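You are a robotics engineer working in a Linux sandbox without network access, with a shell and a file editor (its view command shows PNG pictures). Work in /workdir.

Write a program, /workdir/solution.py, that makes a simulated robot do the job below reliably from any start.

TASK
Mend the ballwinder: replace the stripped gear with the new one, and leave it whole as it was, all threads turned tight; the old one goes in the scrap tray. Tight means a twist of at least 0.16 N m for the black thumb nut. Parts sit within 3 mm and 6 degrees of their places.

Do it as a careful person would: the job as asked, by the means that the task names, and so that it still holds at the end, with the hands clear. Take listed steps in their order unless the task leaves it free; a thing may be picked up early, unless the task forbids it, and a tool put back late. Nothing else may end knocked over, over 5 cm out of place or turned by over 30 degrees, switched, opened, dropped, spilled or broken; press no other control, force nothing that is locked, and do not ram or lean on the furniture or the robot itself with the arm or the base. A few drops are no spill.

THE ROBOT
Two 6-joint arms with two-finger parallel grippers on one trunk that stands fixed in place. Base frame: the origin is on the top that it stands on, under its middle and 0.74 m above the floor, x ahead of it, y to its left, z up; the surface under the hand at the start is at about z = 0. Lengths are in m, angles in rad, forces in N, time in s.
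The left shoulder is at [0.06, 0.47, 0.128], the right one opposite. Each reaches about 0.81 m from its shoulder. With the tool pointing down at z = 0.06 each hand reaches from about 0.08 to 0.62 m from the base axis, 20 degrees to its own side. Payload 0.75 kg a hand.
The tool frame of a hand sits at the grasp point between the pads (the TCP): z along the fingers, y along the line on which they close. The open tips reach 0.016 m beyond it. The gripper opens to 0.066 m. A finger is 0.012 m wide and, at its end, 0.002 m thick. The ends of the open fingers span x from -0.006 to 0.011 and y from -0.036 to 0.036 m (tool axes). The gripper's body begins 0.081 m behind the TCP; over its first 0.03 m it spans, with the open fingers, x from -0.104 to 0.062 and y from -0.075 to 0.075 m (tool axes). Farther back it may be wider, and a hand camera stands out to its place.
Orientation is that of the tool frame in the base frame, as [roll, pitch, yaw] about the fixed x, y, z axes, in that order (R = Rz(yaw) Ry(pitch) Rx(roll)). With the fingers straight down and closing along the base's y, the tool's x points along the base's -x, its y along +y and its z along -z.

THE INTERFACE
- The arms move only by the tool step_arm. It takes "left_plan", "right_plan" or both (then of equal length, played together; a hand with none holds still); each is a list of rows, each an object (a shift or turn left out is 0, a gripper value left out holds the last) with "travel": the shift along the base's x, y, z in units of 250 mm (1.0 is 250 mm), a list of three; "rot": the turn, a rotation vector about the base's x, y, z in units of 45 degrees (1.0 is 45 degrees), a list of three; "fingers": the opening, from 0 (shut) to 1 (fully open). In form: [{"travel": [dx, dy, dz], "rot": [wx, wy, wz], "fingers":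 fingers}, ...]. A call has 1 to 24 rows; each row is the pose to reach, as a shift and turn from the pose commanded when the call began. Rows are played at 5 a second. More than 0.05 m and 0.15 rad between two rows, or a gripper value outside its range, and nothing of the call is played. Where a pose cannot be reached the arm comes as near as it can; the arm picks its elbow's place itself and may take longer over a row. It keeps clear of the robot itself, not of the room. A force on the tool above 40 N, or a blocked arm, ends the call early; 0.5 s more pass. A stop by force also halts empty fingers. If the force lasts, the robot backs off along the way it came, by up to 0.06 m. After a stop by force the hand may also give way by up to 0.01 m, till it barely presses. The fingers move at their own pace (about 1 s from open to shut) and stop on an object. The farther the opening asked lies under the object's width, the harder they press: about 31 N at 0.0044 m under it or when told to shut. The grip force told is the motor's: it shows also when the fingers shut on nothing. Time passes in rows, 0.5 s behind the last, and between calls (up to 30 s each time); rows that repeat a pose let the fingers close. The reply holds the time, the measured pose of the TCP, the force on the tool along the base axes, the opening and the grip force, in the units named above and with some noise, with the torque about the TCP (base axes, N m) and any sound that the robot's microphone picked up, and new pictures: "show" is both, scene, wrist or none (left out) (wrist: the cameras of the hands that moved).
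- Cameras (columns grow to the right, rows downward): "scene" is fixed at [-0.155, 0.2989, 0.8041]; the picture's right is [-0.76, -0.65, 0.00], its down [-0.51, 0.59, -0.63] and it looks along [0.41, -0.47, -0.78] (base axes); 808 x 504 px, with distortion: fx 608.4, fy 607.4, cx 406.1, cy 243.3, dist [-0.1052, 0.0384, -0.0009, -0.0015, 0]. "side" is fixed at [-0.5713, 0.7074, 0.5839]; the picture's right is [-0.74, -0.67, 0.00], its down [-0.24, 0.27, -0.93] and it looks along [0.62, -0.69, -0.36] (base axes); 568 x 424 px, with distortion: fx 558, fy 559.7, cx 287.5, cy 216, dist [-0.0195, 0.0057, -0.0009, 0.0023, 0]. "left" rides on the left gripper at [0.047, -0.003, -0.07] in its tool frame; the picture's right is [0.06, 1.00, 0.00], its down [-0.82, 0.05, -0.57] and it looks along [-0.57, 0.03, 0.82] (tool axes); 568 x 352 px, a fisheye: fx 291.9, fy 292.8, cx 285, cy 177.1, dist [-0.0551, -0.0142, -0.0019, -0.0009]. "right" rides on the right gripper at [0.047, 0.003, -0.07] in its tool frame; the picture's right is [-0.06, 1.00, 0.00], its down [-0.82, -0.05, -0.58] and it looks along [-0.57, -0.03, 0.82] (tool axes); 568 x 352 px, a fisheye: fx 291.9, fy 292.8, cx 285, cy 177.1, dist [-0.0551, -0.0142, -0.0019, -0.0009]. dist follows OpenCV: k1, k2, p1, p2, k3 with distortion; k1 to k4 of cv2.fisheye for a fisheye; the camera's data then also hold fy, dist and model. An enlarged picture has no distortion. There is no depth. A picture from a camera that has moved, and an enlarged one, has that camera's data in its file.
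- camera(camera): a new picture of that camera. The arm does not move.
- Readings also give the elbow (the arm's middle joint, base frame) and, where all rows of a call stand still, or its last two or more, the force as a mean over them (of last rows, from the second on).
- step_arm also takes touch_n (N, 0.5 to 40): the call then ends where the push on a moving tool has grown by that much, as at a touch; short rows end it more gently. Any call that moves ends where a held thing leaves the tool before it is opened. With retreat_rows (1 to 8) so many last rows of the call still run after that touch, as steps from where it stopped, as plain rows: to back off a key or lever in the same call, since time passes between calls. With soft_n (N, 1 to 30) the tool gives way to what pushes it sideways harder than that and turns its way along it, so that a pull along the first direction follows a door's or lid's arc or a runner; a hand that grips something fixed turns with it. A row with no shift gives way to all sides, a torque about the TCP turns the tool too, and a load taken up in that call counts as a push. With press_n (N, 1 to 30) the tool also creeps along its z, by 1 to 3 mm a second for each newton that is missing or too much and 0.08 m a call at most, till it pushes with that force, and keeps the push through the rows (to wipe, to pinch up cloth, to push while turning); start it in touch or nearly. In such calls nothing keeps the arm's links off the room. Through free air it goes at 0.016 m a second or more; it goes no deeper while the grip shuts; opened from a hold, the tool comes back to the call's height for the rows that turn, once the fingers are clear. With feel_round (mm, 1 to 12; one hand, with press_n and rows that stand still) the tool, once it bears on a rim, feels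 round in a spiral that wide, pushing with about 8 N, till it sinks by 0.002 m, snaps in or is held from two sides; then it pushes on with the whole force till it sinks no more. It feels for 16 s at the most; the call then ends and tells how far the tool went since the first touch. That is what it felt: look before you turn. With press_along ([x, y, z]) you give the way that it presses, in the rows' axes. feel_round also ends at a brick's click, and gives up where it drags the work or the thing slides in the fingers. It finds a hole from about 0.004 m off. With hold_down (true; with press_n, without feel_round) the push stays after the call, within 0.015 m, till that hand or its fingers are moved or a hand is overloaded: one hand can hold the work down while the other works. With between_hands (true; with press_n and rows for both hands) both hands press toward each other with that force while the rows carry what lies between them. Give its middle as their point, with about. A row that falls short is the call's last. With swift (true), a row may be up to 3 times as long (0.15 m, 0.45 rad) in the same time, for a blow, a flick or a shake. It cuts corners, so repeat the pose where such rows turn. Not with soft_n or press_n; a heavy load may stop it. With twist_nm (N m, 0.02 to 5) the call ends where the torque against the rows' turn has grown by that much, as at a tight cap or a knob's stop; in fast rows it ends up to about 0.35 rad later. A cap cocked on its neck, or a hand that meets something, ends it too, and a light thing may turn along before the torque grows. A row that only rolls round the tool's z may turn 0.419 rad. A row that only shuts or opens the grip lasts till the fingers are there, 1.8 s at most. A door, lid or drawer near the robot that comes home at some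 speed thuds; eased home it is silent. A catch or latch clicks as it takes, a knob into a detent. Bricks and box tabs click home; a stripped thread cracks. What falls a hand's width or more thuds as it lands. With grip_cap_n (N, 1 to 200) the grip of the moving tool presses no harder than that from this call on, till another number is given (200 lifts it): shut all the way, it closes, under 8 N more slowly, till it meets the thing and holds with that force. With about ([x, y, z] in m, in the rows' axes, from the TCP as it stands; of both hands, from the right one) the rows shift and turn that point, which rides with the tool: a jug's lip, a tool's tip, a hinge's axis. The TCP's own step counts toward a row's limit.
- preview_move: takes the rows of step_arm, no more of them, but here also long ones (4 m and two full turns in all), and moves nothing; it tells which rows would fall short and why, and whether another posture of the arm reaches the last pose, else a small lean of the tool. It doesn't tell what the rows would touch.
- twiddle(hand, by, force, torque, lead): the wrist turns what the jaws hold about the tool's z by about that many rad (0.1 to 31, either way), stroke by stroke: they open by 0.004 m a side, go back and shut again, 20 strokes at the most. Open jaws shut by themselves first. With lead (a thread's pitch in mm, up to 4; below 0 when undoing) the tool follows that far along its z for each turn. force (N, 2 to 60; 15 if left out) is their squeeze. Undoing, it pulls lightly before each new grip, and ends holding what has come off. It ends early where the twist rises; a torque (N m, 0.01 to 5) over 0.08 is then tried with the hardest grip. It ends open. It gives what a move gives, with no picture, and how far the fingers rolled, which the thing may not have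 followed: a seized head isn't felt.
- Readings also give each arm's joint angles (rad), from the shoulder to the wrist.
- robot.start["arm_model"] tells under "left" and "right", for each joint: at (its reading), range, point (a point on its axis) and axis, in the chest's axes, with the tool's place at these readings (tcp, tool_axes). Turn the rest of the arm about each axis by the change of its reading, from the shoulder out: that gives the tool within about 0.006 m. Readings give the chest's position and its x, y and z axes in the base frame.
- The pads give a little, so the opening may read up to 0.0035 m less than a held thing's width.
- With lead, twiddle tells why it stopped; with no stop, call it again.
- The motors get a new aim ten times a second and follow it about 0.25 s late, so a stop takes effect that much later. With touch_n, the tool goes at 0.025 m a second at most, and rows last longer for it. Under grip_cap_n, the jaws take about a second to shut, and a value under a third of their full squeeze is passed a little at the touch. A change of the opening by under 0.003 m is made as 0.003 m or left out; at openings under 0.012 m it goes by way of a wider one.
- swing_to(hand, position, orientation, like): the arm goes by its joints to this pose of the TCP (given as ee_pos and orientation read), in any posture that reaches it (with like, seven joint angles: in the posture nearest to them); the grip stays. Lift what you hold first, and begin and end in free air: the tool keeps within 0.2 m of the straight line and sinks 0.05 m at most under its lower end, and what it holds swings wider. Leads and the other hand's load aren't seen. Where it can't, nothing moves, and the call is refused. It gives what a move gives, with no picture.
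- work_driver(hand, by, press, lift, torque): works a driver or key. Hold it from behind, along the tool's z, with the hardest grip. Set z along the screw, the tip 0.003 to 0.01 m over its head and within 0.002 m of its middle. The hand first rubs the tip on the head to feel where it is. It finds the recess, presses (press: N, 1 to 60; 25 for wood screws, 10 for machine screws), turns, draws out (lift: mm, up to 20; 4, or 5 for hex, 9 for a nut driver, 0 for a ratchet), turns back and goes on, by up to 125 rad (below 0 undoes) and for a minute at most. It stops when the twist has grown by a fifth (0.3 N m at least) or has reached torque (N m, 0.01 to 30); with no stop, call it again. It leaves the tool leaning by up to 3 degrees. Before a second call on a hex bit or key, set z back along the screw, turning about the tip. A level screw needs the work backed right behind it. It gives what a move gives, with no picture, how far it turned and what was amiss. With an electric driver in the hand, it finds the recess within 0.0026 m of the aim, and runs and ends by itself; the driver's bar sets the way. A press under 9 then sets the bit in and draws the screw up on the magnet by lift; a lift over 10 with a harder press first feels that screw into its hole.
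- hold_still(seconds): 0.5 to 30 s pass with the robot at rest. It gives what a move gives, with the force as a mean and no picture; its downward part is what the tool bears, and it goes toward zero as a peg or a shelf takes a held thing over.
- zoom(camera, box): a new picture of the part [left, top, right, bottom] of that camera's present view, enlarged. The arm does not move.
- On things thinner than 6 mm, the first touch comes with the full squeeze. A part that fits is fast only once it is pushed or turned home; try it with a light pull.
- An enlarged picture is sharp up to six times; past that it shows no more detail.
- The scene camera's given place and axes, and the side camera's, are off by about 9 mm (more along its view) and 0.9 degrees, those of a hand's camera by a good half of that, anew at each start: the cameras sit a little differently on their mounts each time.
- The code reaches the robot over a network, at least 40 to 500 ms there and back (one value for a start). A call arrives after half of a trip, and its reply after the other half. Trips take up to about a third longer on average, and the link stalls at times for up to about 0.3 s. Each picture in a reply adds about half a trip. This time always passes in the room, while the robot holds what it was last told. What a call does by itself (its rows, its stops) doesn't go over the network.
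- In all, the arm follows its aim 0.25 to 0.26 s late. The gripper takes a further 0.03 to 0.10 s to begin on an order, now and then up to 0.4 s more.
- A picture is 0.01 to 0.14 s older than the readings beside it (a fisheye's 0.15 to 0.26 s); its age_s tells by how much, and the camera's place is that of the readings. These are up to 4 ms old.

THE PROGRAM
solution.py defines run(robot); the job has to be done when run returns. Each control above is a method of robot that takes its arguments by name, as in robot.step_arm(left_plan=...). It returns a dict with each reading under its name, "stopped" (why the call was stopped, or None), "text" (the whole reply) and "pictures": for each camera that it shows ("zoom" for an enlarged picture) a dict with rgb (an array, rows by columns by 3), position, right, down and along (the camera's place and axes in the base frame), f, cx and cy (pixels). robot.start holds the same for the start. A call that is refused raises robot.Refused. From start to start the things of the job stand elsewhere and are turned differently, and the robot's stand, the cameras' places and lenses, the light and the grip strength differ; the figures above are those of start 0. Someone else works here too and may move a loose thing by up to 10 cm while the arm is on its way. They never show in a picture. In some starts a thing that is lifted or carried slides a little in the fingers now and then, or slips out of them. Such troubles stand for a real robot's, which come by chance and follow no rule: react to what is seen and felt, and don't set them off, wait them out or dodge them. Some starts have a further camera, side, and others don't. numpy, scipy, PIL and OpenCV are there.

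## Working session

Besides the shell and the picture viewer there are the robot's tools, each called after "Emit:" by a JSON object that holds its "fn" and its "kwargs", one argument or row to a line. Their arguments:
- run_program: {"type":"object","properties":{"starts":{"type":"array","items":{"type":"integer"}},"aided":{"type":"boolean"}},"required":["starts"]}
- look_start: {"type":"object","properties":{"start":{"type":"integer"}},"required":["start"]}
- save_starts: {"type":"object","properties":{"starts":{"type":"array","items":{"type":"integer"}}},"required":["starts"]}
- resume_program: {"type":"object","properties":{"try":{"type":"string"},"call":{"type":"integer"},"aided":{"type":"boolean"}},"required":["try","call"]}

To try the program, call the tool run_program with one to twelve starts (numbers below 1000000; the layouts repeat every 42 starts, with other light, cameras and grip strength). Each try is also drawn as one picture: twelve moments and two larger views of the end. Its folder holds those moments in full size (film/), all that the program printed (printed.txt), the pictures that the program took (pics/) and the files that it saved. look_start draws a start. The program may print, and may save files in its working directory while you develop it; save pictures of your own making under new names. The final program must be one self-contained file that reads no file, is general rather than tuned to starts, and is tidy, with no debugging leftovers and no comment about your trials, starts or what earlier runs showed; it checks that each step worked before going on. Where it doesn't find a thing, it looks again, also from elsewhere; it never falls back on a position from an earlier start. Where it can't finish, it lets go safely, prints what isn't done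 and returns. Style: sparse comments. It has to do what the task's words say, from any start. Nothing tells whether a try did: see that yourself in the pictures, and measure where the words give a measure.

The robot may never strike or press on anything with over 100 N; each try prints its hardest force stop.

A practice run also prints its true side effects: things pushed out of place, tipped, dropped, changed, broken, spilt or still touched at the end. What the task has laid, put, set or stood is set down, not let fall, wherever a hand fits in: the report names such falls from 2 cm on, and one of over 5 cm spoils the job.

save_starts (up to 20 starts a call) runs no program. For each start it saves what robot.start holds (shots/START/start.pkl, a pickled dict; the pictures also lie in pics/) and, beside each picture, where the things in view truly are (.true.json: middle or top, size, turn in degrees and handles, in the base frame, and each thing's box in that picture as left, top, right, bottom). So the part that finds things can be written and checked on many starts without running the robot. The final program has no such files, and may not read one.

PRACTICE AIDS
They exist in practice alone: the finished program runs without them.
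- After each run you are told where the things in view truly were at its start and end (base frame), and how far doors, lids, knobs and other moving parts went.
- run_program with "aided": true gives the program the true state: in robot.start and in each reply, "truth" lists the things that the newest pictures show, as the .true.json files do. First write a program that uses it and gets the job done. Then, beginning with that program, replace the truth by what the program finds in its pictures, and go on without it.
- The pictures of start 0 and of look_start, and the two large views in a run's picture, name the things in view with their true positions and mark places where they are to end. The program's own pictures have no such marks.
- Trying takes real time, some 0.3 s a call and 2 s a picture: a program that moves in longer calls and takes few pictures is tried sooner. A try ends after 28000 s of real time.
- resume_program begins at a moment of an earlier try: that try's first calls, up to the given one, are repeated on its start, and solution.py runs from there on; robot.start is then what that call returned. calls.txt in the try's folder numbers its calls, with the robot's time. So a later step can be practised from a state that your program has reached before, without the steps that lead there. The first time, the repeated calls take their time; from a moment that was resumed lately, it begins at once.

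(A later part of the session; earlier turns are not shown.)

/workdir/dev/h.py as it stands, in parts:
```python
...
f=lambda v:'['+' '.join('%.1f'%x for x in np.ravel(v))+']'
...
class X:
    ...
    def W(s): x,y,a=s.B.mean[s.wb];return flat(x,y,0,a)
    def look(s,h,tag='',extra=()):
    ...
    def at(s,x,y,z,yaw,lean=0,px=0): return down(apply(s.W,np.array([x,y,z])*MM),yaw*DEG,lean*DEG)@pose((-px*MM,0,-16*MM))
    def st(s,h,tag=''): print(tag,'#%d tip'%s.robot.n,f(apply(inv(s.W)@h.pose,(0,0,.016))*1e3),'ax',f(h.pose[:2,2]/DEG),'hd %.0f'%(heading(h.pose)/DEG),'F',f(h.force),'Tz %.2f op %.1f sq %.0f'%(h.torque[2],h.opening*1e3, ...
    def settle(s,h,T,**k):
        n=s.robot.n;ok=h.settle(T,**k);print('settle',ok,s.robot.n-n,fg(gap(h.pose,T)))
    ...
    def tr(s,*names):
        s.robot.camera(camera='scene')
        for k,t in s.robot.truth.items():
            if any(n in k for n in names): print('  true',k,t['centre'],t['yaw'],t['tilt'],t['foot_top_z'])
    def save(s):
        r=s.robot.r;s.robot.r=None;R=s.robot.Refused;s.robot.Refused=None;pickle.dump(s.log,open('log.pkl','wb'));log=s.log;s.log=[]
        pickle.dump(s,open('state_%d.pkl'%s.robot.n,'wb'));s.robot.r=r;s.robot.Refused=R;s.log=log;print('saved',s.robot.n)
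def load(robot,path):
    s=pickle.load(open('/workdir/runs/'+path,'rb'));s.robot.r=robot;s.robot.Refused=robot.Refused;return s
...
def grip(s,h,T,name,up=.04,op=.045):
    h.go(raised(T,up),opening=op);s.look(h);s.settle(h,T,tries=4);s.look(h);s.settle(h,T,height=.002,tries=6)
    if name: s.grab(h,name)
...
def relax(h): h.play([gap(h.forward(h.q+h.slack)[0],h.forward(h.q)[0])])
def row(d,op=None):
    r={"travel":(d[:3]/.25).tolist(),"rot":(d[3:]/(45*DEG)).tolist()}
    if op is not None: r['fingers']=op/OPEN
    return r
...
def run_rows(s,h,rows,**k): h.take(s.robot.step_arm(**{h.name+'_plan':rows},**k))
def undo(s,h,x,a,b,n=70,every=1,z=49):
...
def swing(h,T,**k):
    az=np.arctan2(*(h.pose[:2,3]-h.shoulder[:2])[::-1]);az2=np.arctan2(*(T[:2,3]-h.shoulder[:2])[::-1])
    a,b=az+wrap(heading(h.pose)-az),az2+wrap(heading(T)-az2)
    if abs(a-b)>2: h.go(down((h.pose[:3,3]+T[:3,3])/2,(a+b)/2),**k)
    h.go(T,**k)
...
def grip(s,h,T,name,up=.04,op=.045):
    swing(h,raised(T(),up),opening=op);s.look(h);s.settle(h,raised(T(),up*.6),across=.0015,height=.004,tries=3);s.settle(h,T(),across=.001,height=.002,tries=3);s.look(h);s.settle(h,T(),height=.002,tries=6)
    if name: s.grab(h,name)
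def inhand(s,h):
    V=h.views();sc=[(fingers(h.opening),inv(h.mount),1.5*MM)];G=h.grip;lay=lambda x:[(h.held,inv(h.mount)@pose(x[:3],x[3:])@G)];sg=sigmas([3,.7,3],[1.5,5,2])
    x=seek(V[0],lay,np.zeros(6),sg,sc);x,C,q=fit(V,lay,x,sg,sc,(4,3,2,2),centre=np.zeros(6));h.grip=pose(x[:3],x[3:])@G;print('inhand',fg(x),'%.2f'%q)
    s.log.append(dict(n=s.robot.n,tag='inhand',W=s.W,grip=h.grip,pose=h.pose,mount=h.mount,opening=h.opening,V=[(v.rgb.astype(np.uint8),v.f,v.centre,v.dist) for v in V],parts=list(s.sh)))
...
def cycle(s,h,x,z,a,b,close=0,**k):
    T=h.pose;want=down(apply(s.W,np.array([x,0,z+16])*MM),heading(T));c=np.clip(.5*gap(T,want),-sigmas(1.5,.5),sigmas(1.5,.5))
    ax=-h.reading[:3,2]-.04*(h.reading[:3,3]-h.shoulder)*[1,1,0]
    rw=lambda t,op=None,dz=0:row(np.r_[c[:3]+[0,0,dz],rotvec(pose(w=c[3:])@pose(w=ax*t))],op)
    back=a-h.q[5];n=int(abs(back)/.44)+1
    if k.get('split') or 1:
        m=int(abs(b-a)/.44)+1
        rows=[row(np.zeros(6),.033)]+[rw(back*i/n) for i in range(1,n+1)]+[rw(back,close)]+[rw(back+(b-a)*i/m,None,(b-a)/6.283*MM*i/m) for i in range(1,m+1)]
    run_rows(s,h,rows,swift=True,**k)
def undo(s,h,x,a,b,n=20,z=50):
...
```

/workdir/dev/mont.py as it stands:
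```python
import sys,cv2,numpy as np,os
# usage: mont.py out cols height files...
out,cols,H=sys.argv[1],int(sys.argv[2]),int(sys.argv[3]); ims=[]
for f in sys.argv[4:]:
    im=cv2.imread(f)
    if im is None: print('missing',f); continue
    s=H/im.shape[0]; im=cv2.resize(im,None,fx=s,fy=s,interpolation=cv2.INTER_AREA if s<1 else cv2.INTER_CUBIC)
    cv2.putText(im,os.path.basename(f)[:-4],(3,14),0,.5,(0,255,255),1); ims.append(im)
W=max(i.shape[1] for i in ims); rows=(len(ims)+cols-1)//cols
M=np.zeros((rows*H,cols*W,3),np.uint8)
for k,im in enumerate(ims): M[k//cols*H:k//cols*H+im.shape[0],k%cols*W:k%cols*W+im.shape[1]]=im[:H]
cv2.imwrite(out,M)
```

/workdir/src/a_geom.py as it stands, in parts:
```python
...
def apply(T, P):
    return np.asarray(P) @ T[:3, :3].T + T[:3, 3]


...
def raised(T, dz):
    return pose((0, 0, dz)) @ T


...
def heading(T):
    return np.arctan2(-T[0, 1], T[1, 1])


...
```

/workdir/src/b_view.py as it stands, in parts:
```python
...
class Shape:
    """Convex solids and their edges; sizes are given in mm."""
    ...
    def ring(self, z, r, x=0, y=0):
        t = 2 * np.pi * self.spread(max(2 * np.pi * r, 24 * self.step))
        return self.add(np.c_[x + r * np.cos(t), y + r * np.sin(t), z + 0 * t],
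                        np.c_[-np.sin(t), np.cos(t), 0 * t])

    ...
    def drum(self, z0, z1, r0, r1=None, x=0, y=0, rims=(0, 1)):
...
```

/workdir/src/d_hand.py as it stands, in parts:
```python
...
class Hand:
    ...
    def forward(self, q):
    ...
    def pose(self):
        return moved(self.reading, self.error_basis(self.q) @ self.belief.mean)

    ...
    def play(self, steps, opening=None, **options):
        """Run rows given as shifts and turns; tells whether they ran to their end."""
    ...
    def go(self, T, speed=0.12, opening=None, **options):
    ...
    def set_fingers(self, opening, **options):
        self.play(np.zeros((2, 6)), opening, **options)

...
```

```bash
cd /workdir; head -c -2000 runs/012_start0/printed.txt
```

```text
look 5  [8.3 -2.2 2.1 -2.7 -2.2 0.2] [-0.1 -0.2 -0.1] ['0.74']
look 8  [9.0 0.1 4.2 5.2 -3.9 -3.7] [-0.3 0.3 0.2] ['0.66']
look 13  [0.4 5.6 -6.2 -1.5 -0.2 -0.4] [0.1 -0.2 -0.0] ['0.53', '0.49']
settle False 4 [0.5 1.3 -1.0 0.3 -0.1 0.1]
above #18 tip [-46.7 -0.6 79.0] ax [-0.1 -27.1] hd 63 F [2.1 -6.0 -0.6] Tz -0.01 op 0.0 sq 24
touch #19 tip [-47.8 2.1 71.9] ax [0.5 -27.3] hd 64 F [0.3 2.8 6.4] Tz 0.04 op 0.0 sq 24
look 24  [-1.3 -1.5 1.9 1.0 0.3 0.2] [-0.0 0.4 -0.2] ['0.74']
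settle True 1 [-0.1 0.6 3.0 -0.0 -0.1 0.0]
settle False 3 [-0.6 1.3 3.1 0.4 -0.1 0.0]
look 31  [-0.4 0.3 -0.3 -0.0 0.1 -0.0] [0.1 -0.1 0.0] ['0.68']
settle False 6 [-0.3 0.9 -0.2 0.2 0.1 -0.0]
shut #38 tip [43.4 2.6 115.3] ax [0.2 0.0] hd -45 F [-0.3 -2.5 -0.8] Tz 0.00 op 25.5 sq 31
saved 38
push #39 tip [-47.7 1.9 71.7] ax [0.3 -27.4] hd 64 F [-0.6 2.6 15.5] Tz -0.06 op 0.0 sq 24
push #40 tip [-47.7 1.7 71.5] ax [0.3 -27.5] hd 64 F [0.1 2.5 24.6] Tz -0.07 op 0.0 sq 24
pull #41 tip [43.0 2.4 116.3] ax [0.1 -0.1] hd -45 F [0.4 -5.9 -4.4] Tz -0.02 op 25.5 sq 31
pull #42 tip [43.2 2.4 116.5] ax [0.2 -0.3] hd -45 F [-0.7 -5.1 -8.0] Tz -0.06 op 25.5 sq 31
pull #43 tip [44.5 2.0 116.8] ax [0.1 -0.8] hd -45 F [-0.9 -6.6 -13.0] Tz -0.02 op 25.5 sq 31
pull #44 tip [45.0 1.9 116.9] ax [0.0 -1.3] hd -45 F [-0.4 -6.7 -17.4] Tz -0.05 op 25.5 sq 31
   #45 step_arm: heard: pop
pull #45 tip [43.8 2.4 123.4] ax [0.1 -1.2] hd -45 F [0.1 -0.7 -3.9] Tz 0.03 op 25.5 sq 31
pull #46 tip [43.9 2.5 127.1] ax [0.0 -1.3] hd -45 F [0.6 0.1 -4.2] Tz -0.01 op 25.5 sq 31
pull #47 tip [43.8 2.5 130.9] ax [0.0 -1.3] hd -45 F [0.6 1.9 -3.2] Tz -0.01 op 25.5 sq 31
pull #48 tip [43.6 2.5 135.2] ax [0.0 -1.3] hd -45 F [0.3 1.1 -3.2] Tz 0.00 op 25.5 sq 31
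    other #48 tip [-47.7 1.7 71.5] ax [0.3 -27.5] hd 64 F [0.2 3.1 24.5] Tz -0.03 op 0.0 sq 24
  true spindle pinion [0.14, 0.009, 0.035] -92.0 0 [0.007, 0.063]
  true winding cone [0.14, 0.009, 0.113] -90.0 1 [0.068, 0.159]
  true ballwinder base [0.14, 0.05, 0.029] -90.0 0 [0.0, 0.057]
inhand [0.7 0.2 -0.7 -1.3 0.6 0.1] 0.60
look 61  [0.0 0.0 0.0 0.0 0.0 0.0] [0.0 0.0 0.0] ['0.00', '-0.05']
settle False 3 [0.9 -0.5 2.0 0.1 -0.1 -0.1]
down #65 tip [201.4 83.1 67.5] ax [-0.0 -0.7] hd -45 F [-0.3 0.7 11.9] Tz 0.05 op 25.5 sq 31
open #66 tip [202.5 82.6 62.9] ax [-0.2 -1.0] hd -45 F [0.2 -0.9 2.3] Tz -0.04 op 44.7 sq 0
look 72  [-0.2 -0.1 0.4 -0.1 0.4 -0.0] [0.0 0.0 0.0] ['0.72']
settle True 2 [1.3 0.1 1.1 0.1 0.2 -0.2]
settle False 3 [-0.2 0.8 2.0 0.3 -0.1 0.4]
look 80  [-0.1 -0.3 -1.1 -0.1 -0.1 0.1] [0.1 0.1 -0.0] ['0.65']
settle True 3 [0.1 0.1 1.7 0.1 -0.1 -0.2]
saved 83
[1.571, -4.363] 1.3883667477224986
   #85 step_arm: right hand out of reach, approached as far as the arm can: row 6 (row 6: joint 6 at its end (1 is at the shoulder); short by 0.002 m and 0.419 rad)
0.5 turns 2/2s #85 tip [101.8 0.9 49.4] ax [0.3 -0.5] hd -95 F [-0.2 -1.6 -1.5] Tz 0.04 op 32.6 sq 0
   #86 step_arm: right hand out of reach, approached as far as the arm can: row 2 (row 2: joint 6 at its end (1 is at the shoulder); short by 0.002 m and 0.419 rad)
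1.1 turns 1/1s #86 tip [101.8 1.4 49.6] ax [0.3 -0.5] hd -95 F [-0.9 -3.1 -2.1] Tz 0.04 op 32.6 sq 0
   #87 step_arm: right hand out of reach, approached as far as the arm can: row 2 (row 2: joint 6 at its end (1 is at the shoulder); short by 0.002 m and 0.419 rad)
1.6 turns 1/1s #87 tip [101.8 2.7 50.1] ax [-0.4 -0.4] hd -96 F [-0.7 -0.8 -1.3] Tz 0.03 op 32.6 sq 0
   #88 step_arm: right hand out of reach, approached as far as the arm can: row 2 (row 2: joint 6 at its end (1 is at the shoulder); short by 0.003 m and 0.419 rad)
2.2 turns 1/1s #88 tip [101.9 2.8 50.1] ax [-0.4 -0.4] hd -96 F [0.4 -1.6 -0.6] Tz 0.03 op 32.6 sq 0
   #89 step_arm: right hand out of reach, approached as far as the arm can: row 2 (row 2: joint 6 at its end (1 is at the shoulder); short by 0.003 m and 0.419 rad)
2.7 turns 1/1s #89 tip [102.1 3.7 50.0] ax [-0.4 -0.4] hd -96 F [-0.8 0.3 -0.7] Tz 0.03 op 32.6 sq 0
   #90 step_arm: right hand out of reach, approached as far as the arm can: row 2 (row 2: joint 6 at its end (1 is at the shoulder); short by 0.003 m and 0.419 rad)
3.2 turns 1/1s #90 tip [102.1 3.8 50.0] ax [-0.4 -0.4] hd -96 F [-0.6 -0.3 -0.4] Tz 0.06 op 32.6 sq 0
   #91 step_arm: right hand out of reach, approached as far as the arm can: row 2 (row 2: joint 6 at its end (1 is at the shoulder); short by 0.003 m and 0.419 rad)
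3.8 turns 1/1s #91 tip [102.1 4.2 50.0] ax [-1.2 -0.2] hd -97 F [-1.7 -2.7 -1.7] Tz 0.04 op 32.6 sq 0
   #92 step_arm: right hand out of reach, approached as far as the arm can: row 2 (row 2: joint 6 at its end (1 is at the shoulder); short by 0.003 m and 0.419 rad)
4.3 turns 2/1s #92 tip [102.1 4.3 50.0] ax [-1.2 -0.2] hd -97 F [-1.4 -1.2 -1.1] Tz 0.06 op 32.6 sq 1
   #93 step_arm: right hand out of reach, approached as far as the arm can: row 2 (row 2: joint 6 at its end (1 is at the shoulder); short by 0.003 m and 0.419 rad)
4.9 turns 2/1s #93 tip [102.0 4.2 49.9] ax [-1.5 -0.1] hd -98 F [-0.2 0.2 -0.8] Tz 0.02 op 32.8 sq 1
   #94 step_arm: right hand out of reach, approached as far as the arm can: row 2 (row 2: joint 6 at its end (1 is at the shoulder); short by 0.003 m and 0.419 rad)
5.4 turns 2/1s #94 tip [102.0 4.3 50.0] ax [-1.6 -0.1] hd -98 F [-1.4 0.1 -0.3] Tz 0.01 op 32.8 sq 0
   pull [0.9] [-0.9 1.8 -3.4]
   #97 step_arm: right hand out of reach, approached as far as the arm can: row 2 (row 2: joint 6 at its end (1 is at the shoulder); short by 0.003 m and 0.419 rad)
6.0 turns 2/1s #97 tip [102.6 3.9 49.2] ax [-2.1 -0.0] hd -98 F [-0.5 4.0 -0.4] Tz 0.04 op 32.8 sq 0
   pull [0.5] [-1.1 2.4 -5.1]
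   #100 step_arm: right hand out of reach, approached as far as the arm can: row 2 (row 2: joint 6 at its end (1 is at the shoulder); short by 0.003 m and 0.419 rad)
6.5 turns 2/1s #100 tip [102.9 4.0 49.7] ax [-2.2 -0.1] hd -98 F [-0.5 4.2 0.4] Tz 0.01 op 32.8 sq 0
   pull [1.5] [-1.6 2.6 -4.4]
   #103 step_arm: right hand out of reach, approached as far as the arm can: row 2 (row 2: joint 6 at its end (1 is at the shoulder); short by 0.003 m and 0.419 rad)
7.0 turns 2/1s #103 tip [102.7 3.9 50.6] ax [-2.4 0.2] hd -98 F [0.0 4.5 0.6] Tz 0.02 op 32.8 sq 0
   pull [0.2] [-1.8 3.1 -3.7]
   #106 step_arm: right hand out of reach, approached as far as the arm can: row 2 (row 2: joint 6 at its end (1 is at the shoulder); short by 0.003 m and 0.419 rad)
7.6 turns 2/1s #106 tip [103.4 3.9 50.7] ax [-2.5 0.1] hd -99 F [-0.6 4.3 0.1] Tz 0.00 op 32.8 sq 0
   pull [1.4] [-1.4 1.2 -2.9]
   #109 step_arm: right hand out of reach, approached as far as the arm can: row 2 (row 2: joint 6 at its end (1 is at the shoulder); short by 0.004 m and 0.401 rad)
8.1 turns 2/1s #109 tip [101.8 4.6 51.8] ax [-2.9 0.4] hd -99 F [-0.7 3.7 0.7] Tz 0.06 op 33.0 sq 1
   pull [0.8] [-2.6 1.5 -4.3]
   #112 step_arm: right hand out of reach, approached as far as the arm can: row 2 (row 2: joint 6 at its end (1 is at the shoulder); short by 0.003 m and 0.419 rad)
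8.7 turns 2/1s #112 tip [102.5 4.3 52.0] ax [-3.4 0.4] hd -99 F [-1.6 2.1 0.0] Tz 0.04 op 33.0 sq 1
   pull [0.6] [-1.5 3.1 -5.7]
   #115 step_arm: right hand out of reach, approached as far as the arm can: row 2 (row 2: joint 6 at its end (1 is at the shoulder); short by 0.003 m and 0.419 rad)
9.2 turns 3/1s #115 tip [102.9 4.1 51.3] ax [-3.5 0.4] hd -100 F [-1.4 3.7 0.6] Tz 0.02 op 33.0 sq 1
   pull [0.7] [-2.0 1.5 -3.4]
   #118 step_arm: right hand out of reach, approached as far as the arm can: row 2 (row 2: joint 6 at its end (1 is at the shoulder); short by 0.003 m and 0.419 rad)
9.7 turns 2/1s #118 tip [103.0 4.4 51.4] ax [-3.6 0.4] hd -100 F [-3.3 0.1 -0.2] Tz 0.05 op 33.0 sq 1
   pull [1.1] [-2.6 1.2 -4.2]
   #121 step_arm: right hand out of reach, approached as far as the arm can: row 2 (row 2: joint 6 at its end (1 is at the shoulder); short by 0.004 m and 0.401 rad)
10.3 turns 2/1s #121 tip [103.1 4.3 51.9] ax [-3.9 0.4] hd -100 F [-2.5 4.2 0.9] Tz 0.06 op 33.0 sq 1
   pull [1.6] [-3.5 1.8 -4.5]
   #124 step_arm: right hand out of reach, approached as far as the arm can: row 2 (row 2: joint 6 at its end (1 is at the shoulder); short by 0.004 m and 0.401 rad)
10.8 turns 2/1s #124 tip [102.7 4.6 52.4] ax [-4.3 0.6] hd -10
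```

```bash
cd /workdir && sed -i 's/back=a-h.q\[5\]/back=a-h.q[5]*np.sign(h.axes[5][2])/; s/if h.reply\[.stopped.\]: return/if h.reply["stopped"] or "out of reach" in h.reply["text"]: return/' dev/h.py && cat > solution.py <<'E'
import sys; sys.path.insert(0,'/workdir/dev')
from h import *
def run(robot):
    s=load(robot,'012_start0/state_83.pkl');L,R=s.H['left'],s.H['right']
    undo(s,R,100,-2.8,1.6,26);s.tr('nut0','base');s.robot.zoom(camera='side',box=[250,250,300,300]);s.save()
E
```

```text
(no output)
```

Emit:
{"fn": "resume_program", "kwargs": {
  "try": "012_start0",
  "call": 83,
  "aided": true
}}

```text
start 0: the program ran to its end; ended at 158 s after 26 calls; force stops 0; side effects: wool nut is still touched; picture: runs/013_start0/film.png
truly, at the start (base frame, m): large drive gear middle [0.14, 0.097, 0.035], turned -90.0 degrees; spindle pinion middle [0.14, 0.009, 0.035], turned -90.0 degrees; new gear middle [0.114, -0.157, 0.01], turned -24.0 degrees; bridge plate middle [0.14, 0.05, 0.042], turned -90.0 degrees; black thumb nut middle [0.14, 0.15, 0.052], turned -90.0 degrees; black thumb nut middle [0.14, -0.05, 0.052], turned -90.0 degrees; ballwinder crank middle [0.119, 0.097, 0.073], turned -90.0 degrees; winding cone middle [0.14, 0.009, 0.094], turned -90.0 degrees; stripped gear middle [0.14, 0.041, 0.028], turned -90.0 degrees; scrap tray top [0.249, -0.297, 0.004], turned -79.0 degrees; leaflet middle [0.445, 0.062, 0.133], turned -74.0 degrees; ballwinder base middle [0.14, 0.05, 0.029], turned -90.0 degrees; scrap tray middle [0.249, -0.297, 0.013], turned -79.0 degrees
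truly, at the end (base frame, m): large drive gear middle [0.139, 0.097, 0.035], turned -91.0 degrees; spindle pinion middle [0.138, 0.009, 0.035], turned -93.0 degrees; new gear middle [0.114, -0.157, 0.01], turned -24.0 degrees; bridge plate middle [0.139, 0.05, 0.042], turned -91.0 degrees; black thumb nut middle [0.14, 0.15, 0.052], turned -91.0 degrees; black thumb nut middle [0.137, -0.05, 0.058], turned 137.0 degrees; ballwinder crank middle [0.118, 0.098, 0.073], turned -91.0 degrees; winding cone middle [0.219, -0.147, 0.045], turned -90.0 degrees; stripped gear middle [0.139, 0.041, 0.028], turned -91.0 degrees; scrap tray top [0.249, -0.297, 0.004], turned -79.0 degrees; ballwinder base middle [0.139, 0.05, 0.029], turned -91.0 degrees; scrap tray middle [0.249, -0.297, 0.013], turned -79.0 degrees; leaflet middle [0.445, 0.062, 0.133], turned -74.0 degrees
[1.571, -4.363] 1.388795267185626
0.7 turns 9/4s #85 tip [100.1 -0.7 49.7] ax [-0.3 -0.6] hd 171 F [-1.3 1.1 -0.3] Tz -0.07 op 22.2 sq 30
1.4 turns 9/6s #86 tip [100.3 1.0 52.6] ax [0.0 -0.8] hd 171 F [0.3 1.9 4.6] Tz -0.05 op 23.8 sq 32
2.1 turns 9/6s #87 tip [100.2 0.3 54.8] ax [-0.1 -0.5] hd 172 F [0.6 -0.8 8.2] Tz 0.01 op 22.4 sq 31
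2.8 turns 10/6s #88 tip [100.4 1.7 55.4] ax [0.2 -0.2] hd 171 F [1.0 -0.8 8.2] Tz 0.02 op 22.2 sq 31
3.5 turns 9/6s #89 tip [100.3 1.7 54.7] ax [-0.0 -0.0] hd 171 F [0.2 -4.0 10.8] Tz 0.00 op 24.0 sq 31
4.2 turns 10/6s #90 tip [100.6 2.3 54.3] ax [0.3 -0.2] hd 171 F [1.5 -1.3 6.6] Tz 0.02 op 22.2 sq 31
4.9 turns 10/6s #91 tip [100.2 0.6 55.9] ax [0.2 0.3] hd 171 F [1.1 -3.0 7.6] Tz 0.01 op 22.0 sq 31
5.6 turns 9/6s #92 tip [100.2 1.5 56.2] ax [0.2 0.2] hd 171 F [1.3 -4.0 9.3] Tz -0.01 op 22.2 sq 31
   pull [0.3] [-0.9 -1.2 -11.9]
6.3 turns 10/6s #95 tip [101.1 -1.9 55.0] ax [-0.1 -0.3] hd 172 F [0.1 -6.3 6.5] Tz 0.01 op 22.2 sq 31
   pull [1.7] [-1.3 -2.9 -13.3]
7.0 turns 10/6s #98 tip [100.7 1.9 56.4] ax [-0.0 -0.0] hd 171 F [0.3 -3.6 4.9] Tz 0.09 op 22.0 sq 31
   pull [1.6] [0.2 -2.3 -2.9]
7.7 turns 9/6s #101 tip [100.2 5.2 57.4] ax [0.3 -0.2] hd 170 F [2.1 -3.9 7.8] Tz 0.00 op 19.4 sq 31
   pull [0.3] [2.4 -1.7 -2.9]
8.4 turns 9/6s #104 tip [99.6 -1.0 58.9] ax [0.0 0.2] hd 171 F [-1.1 -7.4 5.4] Tz 0.01 op 22.2 sq 31
   pull [2.8] [-0.7 -4.7 -3.2]
   #107 step_arm: stopped in row 17 (right hand): the held thing left the tool; the commanded pose is now the measured one
9.1 turns 7/5s #107 tip [93.5 -17.6 58.8] ax [-0.6 -0.5] hd 29 F [0.3 0.6 -0.8] Tz -0.03 op 0.0 sq 22
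  true black thumb nut0 [0.137, -0.05, 0.058] 137.0 0 [0.051, 0.066]
  true ballwinder base [0.139, 0.05, 0.029] -91.0 0 [0.0, 0.057]
saved 109
```

```bash
cd /workdir && head -3 runs/013_start0/calls.txt; tail -2 runs/013_start0/calls.txt; cat >> dev/h.py <<'E'
def cycle(s,h,x,z,turn,cap=15,px=2,step=.44,back=True,dz=0,**k):
    s.look(h);T=s.at(x,0,z,heading(h.pose)/DEG,px=px);n=s.robot.n;h.settle(T,across=.0012,height=.002,turn=.015,tries=3)
    if s.robot.n>n: relax(h)
    ax=-h.reading[:3,2]-.04*(h.reading[:3,3]-h.shoulder)*[1,1,0];ab=(h.pose[:3,0]*px*MM).tolist()
    m=int(abs(turn)/step)+1;rw=lambda i,op=None:row(np.r_[0,0,(turn/6.283*i/m+dz*(i>0))*MM,ax*turn*i/m],op)
    rows=[rw(0,0)]+[rw(i) for i in range(1,m+1)]
    if back: rows+=[rw(m),rw(m,.033)]+[rw(i) for i in range(m-1,-1,-1)]
    t=time.time();t0=h.reply['t'];run_rows(s,h,rows,swift=step>.41,about=ab,grip_cap_n=cap,**k);s.st(h,'cycle %.0f/%.0fs'%(time.time()-t,h.reply['t']-t0))
E
cat > solution.py <<'E'
import sys; sys.path.insert(0,'/workdir/dev')
from h import *
def run(robot):
    s=load(robot,'013_start0/state_109.pkl');L,R=s.H['left'],s.H['right']
    R.set_fingers(.05);R.go(raised(R.pose,.03));R.go(s.at(100,0,95,90));s.sh['nutB']=Shape().drum(54,65.6,12.2,x=100).ring(65.6,3.2,100)
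    grip(s,R,lambda:s.at(100,0,53,90,px=3),'nutB',.035,.036)
    R.go(raised(R.pose,.025),speed=.03);s.st(R,'lifted');inhand(s,R);s.look(R);s.robot.zoom(camera='side',box=[255,245,305,295])
    T=lambda:s.W@inv(R.grip)
    s.settle(R,raised(T(),.011));s.look(R);s.settle(R,raised(T(),.010));R.go(raised(T(),-.002),speed=.01);s.st(R,'set');s.tr('nut0');R.set_fingers(.034);R.held=None;s.tr('nut0')
    R.go(s.at(100,0,52,150,px=2))
    for i in range(8): cycle(s,R,100,max(52-.7*i,49),-4.2,dz=-2);s.tr('nut0')
    s.save()
    for i in range(3):
        cycle(s,R,100,49,-4.2,cap=6,step=.3,back=False,twist_nm=.08);s.tr('nut0')
        if R.reply['stopped']: break
        R.set_fingers(.034);swing(R,s.at(100,0,49,150,px=2))
    s.save()
E
```

```text
1 2.5 s step_arm
2 4.9 s step_arm
3 6.0 s hold_still
108 158.2 s camera
109 158.3 s zoom
```

Emit:
{"fn": "resume_program", "kwargs": {
  "try": "013_start0",
  "call": 109,
  "aided": true
}}

```text
start 0: the program ran to its end; ended at 342 s after 140 calls; force stops 0; side effects: none; picture: runs/014_start0/film.png
truly, at the start (base frame, m): large drive gear middle [0.14, 0.097, 0.035], turned -90.0 degrees; spindle pinion middle [0.14, 0.009, 0.035], turned -90.0 degrees; new gear middle [0.114, -0.157, 0.01], turned -24.0 degrees; bridge plate middle [0.14, 0.05, 0.042], turned -90.0 degrees; black thumb nut middle [0.14, 0.15, 0.052], turned -90.0 degrees; black thumb nut middle [0.14, -0.05, 0.052], turned -90.0 degrees; ballwinder crank middle [0.119, 0.097, 0.073], turned -90.0 degrees; winding cone middle [0.14, 0.009, 0.094], turned -90.0 degrees; stripped gear middle [0.14, 0.041, 0.028], turned -90.0 degrees; scrap tray top [0.249, -0.297, 0.004], turned -79.0 degrees; leaflet middle [0.445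, 0.062, 0.133], turned -74.0 degrees; ballwinder base middle [0.14, 0.05, 0.029], turned -90.0 degrees; scrap tray middle [0.249, -0.297, 0.013], turned -79.0 degrees
truly, at the end (base frame, m): large drive gear middle [0.139, 0.096, 0.035], turned -91.0 degrees; spindle pinion middle [0.137, 0.008, 0.035], turned -93.0 degrees; new gear middle [0.114, -0.157, 0.01], turned -24.0 degrees; bridge plate middle [0.138, 0.049, 0.042], turned -91.0 degrees; black thumb nut middle [0.14, 0.149, 0.052], turned -91.0 degrees; black thumb nut middle [0.052, -0.015, 0.012], turned 67.0 degrees; ballwinder crank middle [0.118, 0.097, 0.073], turned -91.0 degrees; winding cone middle [0.219, -0.147, 0.045], turned -90.0 degrees; stripped gear middle [0.138, 0.04, 0.028], turned -91.0 degrees; scrap tray top [0.249, -0.297, 0.004], turned -79.0 degrees; ballwinder base middle [0.138, 0.049, 0.029], turned -91.0 degrees; scrap tray middle [0.249, -0.297, 0.013], turned -79.0 degrees; leaflet middle [0.445, 0.062, 0.133], turned -74.0 degrees
 12/7s #160 tip [101.2 -9.5 49.4] ax [-0.8 -0.6] hd 149 F [-0.5 -5.1 -1.4] Tz -0.03 op 32.6 sq 0
  true black thumb nut0 [0.052, -0.015, 0.012] 67.0 90 [-0.005, 0.028]
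look 164  [0.1 0.2 -0.3 -0.1 0.2 0.2] [0.0 -0.0 -0.2] ['0.81']
cycle 10/7s #169 tip [96.3 0.7 50.7] ax [0.4 0.2] hd 148 F [0.7 1.5 -0.2] Tz -0.05 op 32.6 sq 0
  true black thumb nut0 [0.052, -0.015, 0.012] 67.0 90 [-0.005, 0.028]
look 173  [0.0 -0.1 0.1 0.0 -0.2 0.0] [0.0 0.1 -0.0] ['0.76']
cycle 10/7s #178 tip [98.8 -2.8 50.1] ax [-0.2 -0.0] hd 148 F [-0.2 4.1 -0.4] Tz 0.03 op 32.6 sq 0
  true black thumb nut0 [0.052, -0.015, 0.012] 67.0 90 [-0.005, 0.028]
look 182  [-0.1 0.1 -0.2 0.1 0.0 0.1] [0.1 -0.1 -0.1] ['0.82']
cycle 9/7s #183 tip [100.0 -1.6 49.2] ax [-0.5 -0.2] hd 149 F [0.2 1.9 -0.9] Tz 0.05 op 32.6 sq 0
  true black thumb nut0 [0.052, -0.015, 0.012] 67.0 90 [-0.005, 0.028]
look 187  [-0.1 0.1 0.1 0.0 -0.0 0.0] [0.2 -0.1 -0.0] ['0.84']
cycle 9/7s #188 tip [100.4 -2.7 48.8] ax [-0.4 -0.5] hd 148 F [0.1 0.2 -2.3] Tz 0.01 op 32.6 sq 0
  true black thumb nut0 [0.052, -0.015, 0.012] 67.0 90 [-0.005, 0.028]
look 192  [0.1 0.0 0.0 0.0 -0.1 -0.0] [-0.2 -0.0 -0.0] ['0.82']
cycle 9/7s #196 tip [97.0 0.2 49.7] ax [0.4 0.5] hd 148 F [1.1 3.9 -0.5] Tz 0.01 op 32.8 sq 0
  true black thumb nut0 [0.052, -0.015, 0.012] 67.0 90 [-0.005, 0.028]
look 200  [-0.1 0.1 0.0 0.0 -0.0 -0.0] [0.1 -0.1 0.0] ['0.79']
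cycle 9/7s #203 tip [99.4 -3.2 47.6] ax [-0.0 0.2] hd 148 F [1.6 5.1 -2.2] Tz 0.00 op 33.4 sq 0
  true black thumb nut0 [0.052, -0.015, 0.012] 67.0 90 [-0.005, 0.028]
look 207  [-0.0 -0.0 0.0 -0.0 0.0 0.0] [0.0 0.0 -0.1] ['0.81']
cycle 10/7s #212 tip [95.8 -1.1 50.0] ax [0.1 0.4] hd 149 F [1.9 6.2 -1.9] Tz 0.01 op 32.6 sq 0
  true black thumb nut0 [0.052, -0.015, 0.012] 67.0 90 [-0.005, 0.028]
saved 213
look 216  [0.2 0.1 0.1 -0.0 -0.1 -0.0] [-0.2 -0.1 0.0] ['0.78']
cycle 10/6s #221 tip [102.0 -0.3 49.3] ax [-1.3 0.0] hd -91 F [0.5 5.3 0.9] Tz 0.06 op 5.7 sq 7
  true black thumb nut0 [0.052, -0.015, 0.012] 67.0 90 [-0.005, 0.028]
look 228  [-0.1 0.0 0.5 -0.0 -0.1 -0.0] [0.0 -0.1 -0.0] ['0.75']
cycle 8/6s #233 tip [98.2 -13.8 46.1] ax [-0.8 0.1] hd -89 F [-0.2 2.8 1.6] Tz -0.02 op 0.0 sq 23
  true black thumb nut0 [0.052, -0.015, 0.012] 67.0 90 [-0.005, 0.028]
look 240  [-0.0 -0.0 0.2 -0.0 -0.1 -0.0] [-0.0 0.0 0.1] ['0.66']
cycle 17/7s #245 tip [100.4 -0.7 46.5] ax [-0.4 0.1] hd -90 F [3.1 3.9 0.5] Tz 0.04 op 5.7 sq 7
  true black thumb nut0 [0.052, -0.015, 0.012] 67.0 90 [-0.005, 0.028]
saved 249
```

```bash
cd /workdir; head -c -2000 runs/014_start0/printed.txt | head -40; cd runs/014_start0/pics; python3 /workdir/dev/mont.py /workdir/dev/a.png 4 500 $(ls *zoom.png | head -8)
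```

```text
look 116  [1.2 -0.6 0.3 0.1 -0.0 0.5] [-0.3 0.1 -0.4] ['0.74']
settle True 1 [-0.9 0.2 -1.3 -0.4 -0.1 0.1]
settle False 3 [1.4 0.0 1.5 0.2 -0.1 -0.1]
look 123  [-0.0 0.0 -0.5 0.1 0.0 0.1] [0.0 0.1 -0.0] ['0.72']
settle False 6 [-0.8 -0.3 -0.3 -0.1 0.0 -0.0]
shut #130 tip [96.3 0.3 53.9] ax [-0.1 0.2] hd 90 F [-1.0 -0.4 0.1] Tz 0.01 op 22.2 sq 31
lifted #131 tip [96.3 -0.1 77.7] ax [-0.2 -0.2] hd 90 F [0.1 1.6 -3.5] Tz 0.00 op 22.2 sq 31
inhand [0.6 -0.4 -0.3 0.1 -1.0 -0.2] 0.77
look 137  [0.2 -0.1 0.2 0.0 0.1 0.0] [-0.1 0.1 -0.1] ['0.73']
settle True 7 [-0.2 -0.5 0.8 0.1 -0.1 -0.3]
look 148  [-0.0 -0.0 0.1 0.1 0.0 0.0] [0.0 -0.0 -0.0] ['0.76']
settle True 0 [-0.1 -0.5 -0.3 -0.0 -0.1 -0.3]
set #149 tip [93.4 0.9 59.8] ax [0.0 0.3] hd 89 F [-1.1 -2.1 11.0] Tz 0.02 op 22.2 sq 31
  true black thumb nut0 [0.138, -0.047, 0.065] -159.0 0 [0.057, 0.072]
  true black thumb nut0 [0.139, -0.036, 0.057] 166.0 90 [0.04, 0.073]
look 156  [-0.3 -0.7 0.6 0.0 -0.7 -0.0] [0.1 0.2 0.0] ['0.62']
cycle 12/7s #160 tip [101.2 -9.5 49.4] ax [-0.8 -0.6] hd 149 F [-0.5 -5.1 -1.4] Tz -0.03 op 32.6 sq 0
  true black thumb nut0 [0.052, -0.015, 0.012] 67.0 90 [-0.005, 0.028]
look 164  [0.1 0.2 -0.3 -0.1 0.2 0.2] [0.0 -0.0 -0.2] ['0.81']
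cycle 10/7s #169 tip [96.3 0.7 50.7] ax [0.4 0.2] hd 148 F [0.7 1.5 -0.2] Tz -0.05 op 32.6 sq 0
  true black thumb nut0 [0.052, -0.015, 0.012] 67.0 90 [-0.005, 0.028]
look 173  [0.0 -0.1 0.1 0.0 -0.2 0.0] [0.0 0.1 -0.0] ['0.76']
cycle 10/7s #178 tip [98.8 -2.8 50.1] ax
```

View /workdir/dev/a.png

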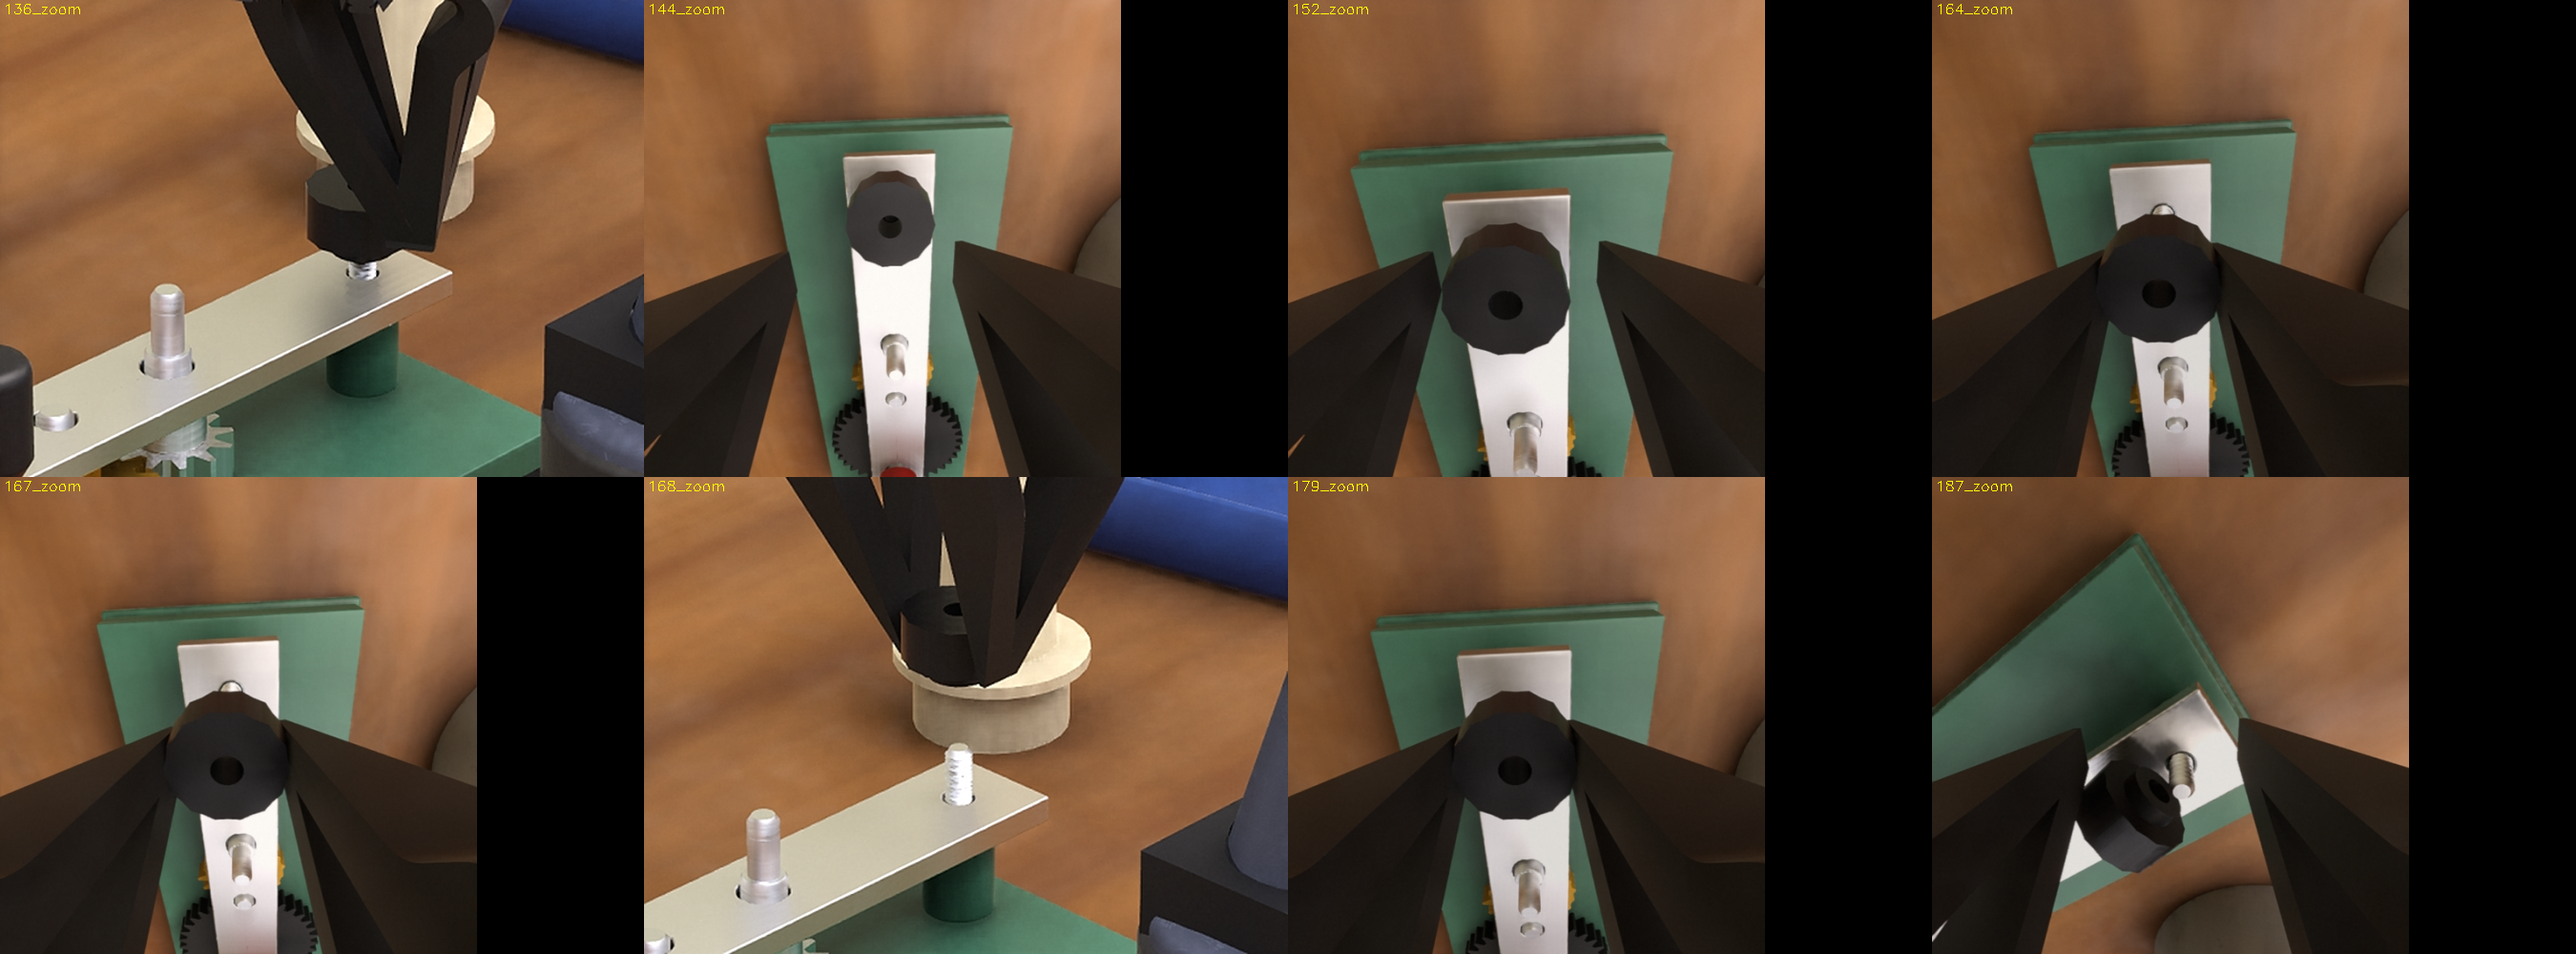

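```bash
cd /workdir && python3 - <<'E'
import pickle,numpy as np
np.set_printoptions(precision=2,suppress=True,linewidth=200)
log=pickle.load(open('runs/014_start0/log.pkl','rb'))
q=np.array([l['q'] for l in log if 'q' in l]);print((q/(2*np.pi/4096)%1).T)
E
cat > solution.py <<'E'
import sys; sys.path.insert(0,'/workdir/dev')
from h import *
def run(robot):
    s=load(robot,'013_start0/state_109.pkl');L,R=s.H['left'],s.H['right']
    R.set_fingers(.05);R.go(raised(R.pose,.03));R.go(s.at(100,0,95,90));s.sh['nutB']=Shape().drum(54,65.6,12.2,x=100).ring(65.6,3.2,100)
    grip(s,R,lambda:s.at(100,0,53,90,px=3),'nutB',.035,.036)
    R.go(raised(R.pose,.025),speed=.03);inhand(s,R);s.look(R);s.save()
    T=lambda:s.W@inv(R.grip);D=[]
    def off(): return apply(inv(s.W)@R.pose@R.grip,(.1,0,.051))*1e3-(100,0,51)
    def pr(t): print(t,s.robot.n,f(off()),'F',f(R.force))
    def step(d):
        q=R.q.copy();R.play([d]);D.append((np.linalg.solve(R.forward(q)[1],d),R.q-q,q))
    for rep in range(3):
        R.go(raised(T(),.03));R.go(raised(T(),.02),speed=.03);tr=[off()]
        for i in range(14):
            g=gap(R.pose,T());step(np.r_[.5*g[:2],-.002,.2*g[3:]]);tr.append(off())
            if i==3: s.look(R)
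            if R.force[2]>7: break
        for k in range(3): print(f(np.array(tr)[:,k]))
    pickle.dump(D,open('D.pkl','wb'))
    for dx,dy in ((2.5,0),(-2.5,0),(0,2.5),(0,-2.5)):
        R.go(raised(T(),.02));U=pose((dx*MM,dy*MM,0))@T();R.go(raised(U,.012),speed=.03);R.settle(raised(U,.008),height=.002,tries=4);pr('pre');t=R.reply['t']
        R.play(np.zeros((2,6)),press_n=6,feel_round=5);pr('felt %.0fs'%(R.reply['t']-t))
    s.tr('nut0','base');inhand(s,R);s.save()
E
```

```text
[[0.98 0.21 0.94 0.77 0.51 0.7  0.52 0.43 0.78 0.2  0.68 0.89 0.23 0.43 0.59]
 [0.76 0.37 0.42 0.14 0.56 0.56 0.36 0.14 0.76 0.14 0.75 0.26 0.38 0.57 0.54]
 [0.45 0.92 0.59 0.09 0.32 0.82 0.96 0.82 0.14 0.09 0.55 0.61 0.74 0.77 0.92]
 [0.32 0.12 0.36 0.35 0.75 0.5  0.81 0.01 0.85 0.45 0.32 0.5  0.6  0.7  0.5 ]
 [0.54 0.05 0.98 0.45 0.77 0.17 0.44 0.99 0.39 0.9  0.44 0.11 0.63 0.59 0.55]
 [0.31 0.48 0.71 0.27 0.33 0.42 0.16 0.34 0.77 0.11 0.47 0.98 0.83 0.23 0.61]]
```

Emit:
{"fn": "resume_program", "kwargs": {
  "try": "013_start0",
  "call": 109,
  "aided": true
}}

```text
start 0: the program ran to its end; ended at 290 s after 107 calls; force stops 0; side effects: wool nut is still touched; picture: runs/015_start0/film.png
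truly, at the start (base frame, m): large drive gear middle [0.14, 0.097, 0.035], turned -90.0 degrees; spindle pinion middle [0.14, 0.009, 0.035], turned -90.0 degrees; new gear middle [0.114, -0.157, 0.01], turned -24.0 degrees; bridge plate middle [0.14, 0.05, 0.042], turned -90.0 degrees; black thumb nut middle [0.14, 0.15, 0.052], turned -90.0 degrees; black thumb nut middle [0.14, -0.05, 0.052], turned -90.0 degrees; ballwinder crank middle [0.119, 0.097, 0.073], turned -90.0 degrees; winding cone middle [0.14, 0.009, 0.094], turned -90.0 degrees; stripped gear middle [0.14, 0.041, 0.028], turned -90.0 degrees; scrap tray top [0.249, -0.297, 0.004], turned -79.0 degrees; leaflet middle [0.445, 0.062, 0.133], turned -74.0 degrees; ballwinder base middle [0.14, 0.05, 0.029], turned -90.0 degrees; scrap tray middle [0.249, -0.297, 0.013], turned -79.0 degrees
truly, at the end (base frame, m): large drive gear middle [0.137, 0.09, 0.035], turned -92.0 degrees; spindle pinion middle [0.134, 0.002, 0.035], turned -94.0 degrees; new gear middle [0.114, -0.157, 0.01], turned -24.0 degrees; bridge plate middle [0.136, 0.043, 0.042], turned -92.0 degrees; black thumb nut middle [0.139, 0.143, 0.052], turned -92.0 degrees; black thumb nut middle [0.132, -0.057, 0.058], turned -158.0 degrees; ballwinder crank middle [0.116, 0.091, 0.073], turned -92.0 degrees; winding cone middle [0.219, -0.147, 0.045], turned -90.0 degrees; stripped gear middle [0.136, 0.034, 0.028], turned -92.0 degrees; scrap tray top [0.249, -0.297, 0.004], turned -79.0 degrees; ballwinder base middle [0.136, 0.043, 0.029], turned -92.0 degrees; scrap tray middle [0.249, -0.297, 0.013], turned -79.0 degrees; leaflet middle [0.445, 0.062, 0.133], turned -74.0 degrees
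False 3 [1.3 0.3 1.8 0.2 0.0 -0.3]
look 123  [-0.1 -0.0 -0.3 0.1 0.1 0.2] [0.0 0.0 -0.0] ['0.73']
settle True 5 [-0.0 0.3 0.2 -0.0 -0.2 0.1]
shut #129 tip [97.3 -0.1 52.8] ax [-0.2 0.0] hd 90 F [-0.4 1.5 0.5] Tz -0.03 op 22.4 sq 31
inhand [0.5 -0.1 -0.3 0.1 -0.9 -0.0] 0.77
look 136  [0.2 0.0 0.0 -0.0 0.1 0.0] [-0.1 -0.0 -0.0] ['0.71']
saved 136
look 145  [0.1 -0.1 -0.1 0.0 0.1 0.0] [-0.1 0.1 -0.0] ['0.69']
[-1.1 -1.6 -0.1 0.4 0.9 0.2 -0.8 -0.9 0.1 0.5 0.5 0.5 0.5]
[0.4 0.2 -0.2 -0.6 0.1 0.2 0.5 0.1 -0.3 -0.2 0.3 0.3 0.3]
[22.2 19.8 17.3 15.1 12.4 10.5 8.7 6.8 4.5 3.4 0.3 0.2 0.2]
look 162  [1.0 1.3 0.0 0.1 -0.1 0.2] [-1.0 -1.3 -0.8] ['0.75']
[-1.7 -0.8 -0.3 0.7 -0.4 -0.8 -1.2 -1.2 -0.6 -0.2 0.0 0.1 0.1 0.1 -0.2]
[0.3 0.4 0.6 0.5 0.6 3.1 0.7 0.9 0.6 0.6 0.7 0.8 -0.4 -0.4 -0.1]
[21.9 19.6 17.7 15.6 15.3 11.9 11.2 10.5 8.9 8.0 6.2 5.7 5.2 5.2 4.0]
look 181  [0.1 0.1 -0.1 -0.0 0.1 0.0] [-0.1 -0.1 -0.1] ['0.72']
[-2.3 -4.1 -2.5 -1.3 -0.3 -0.8 0.5 0.5 -0.7 -0.9 -0.6 -0.8 -0.2]
[0.7 1.0 0.7 0.3 0.2 0.5 0.4 0.0 0.1 -0.1 -0.8 -0.9 -0.2]
[24.4 23.8 22.5 18.9 17.8 17.6 14.1 13.0 11.8 10.2 7.9 6.1 5.4]
pre 195 [0.5 3.1 7.8] F [0.5 1.2 0.7]
   #196 step_arm: the right tool went since the first touch: [-0.0039, -0.0016, -0.0061] / stopped in row 2 (right hand): it sank and bears again, or is held from two sides; the commanded pose is now the measured one
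felt 12s 196 [0.5 -0.2 0.1] F [0.6 1.7 4.9]
pre 200 [0.1 -3.1 7.8] F [-0.7 -4.4 0.6]
   #201 step_arm: the right tool went since the first touch: [-0.0029, 0.013, -0.0118] / stopped in row 2 (right hand): it sank and bears again, or is held from two sides; the commanded pose is now the measured one
felt 16s 201 [-12.6 -6.0 -5.9] F [0.7 6.2 5.3]
pre 205 [-2.3 0.1 6.8] F [-0.4 -4.7 0.9]
   #206 step_arm: the right tool went since the first touch: [-0.0077, 0.0103, -0.0119] / stopped in row 2 (right hand): it sank and bears again, or is held from two sides; the commanded pose is now the measured one
felt 15s 206 [-12.4 -7.7 -5.8] F [0.5 3.7 3.9]
pre 211 [3.0 0.0 6.6] F [-0.6 -4.9 1.1]
   #212 step_arm: the right tool went since the first touch: [-0.0011, -0.0025, -0.0059] / stopped in row 2 (right hand): it sank and bears again, or is held from two sides; the commanded pose is now the measured one
felt 7s 212 [5.1 -0.9 0.1] F [0.2 2.6 4.0]
  true black thumb nut0 [0.132, -0.057, 0.058] -158.0 0 [0.051, 0.066]
  true ballwinder base [0.136, 0.043, 0.029] -92.0 0 [0.0, 0.057]
inhand [0.0 0.0 0.0 -0.1 0.1 0.0] 0.70
saved 216
```

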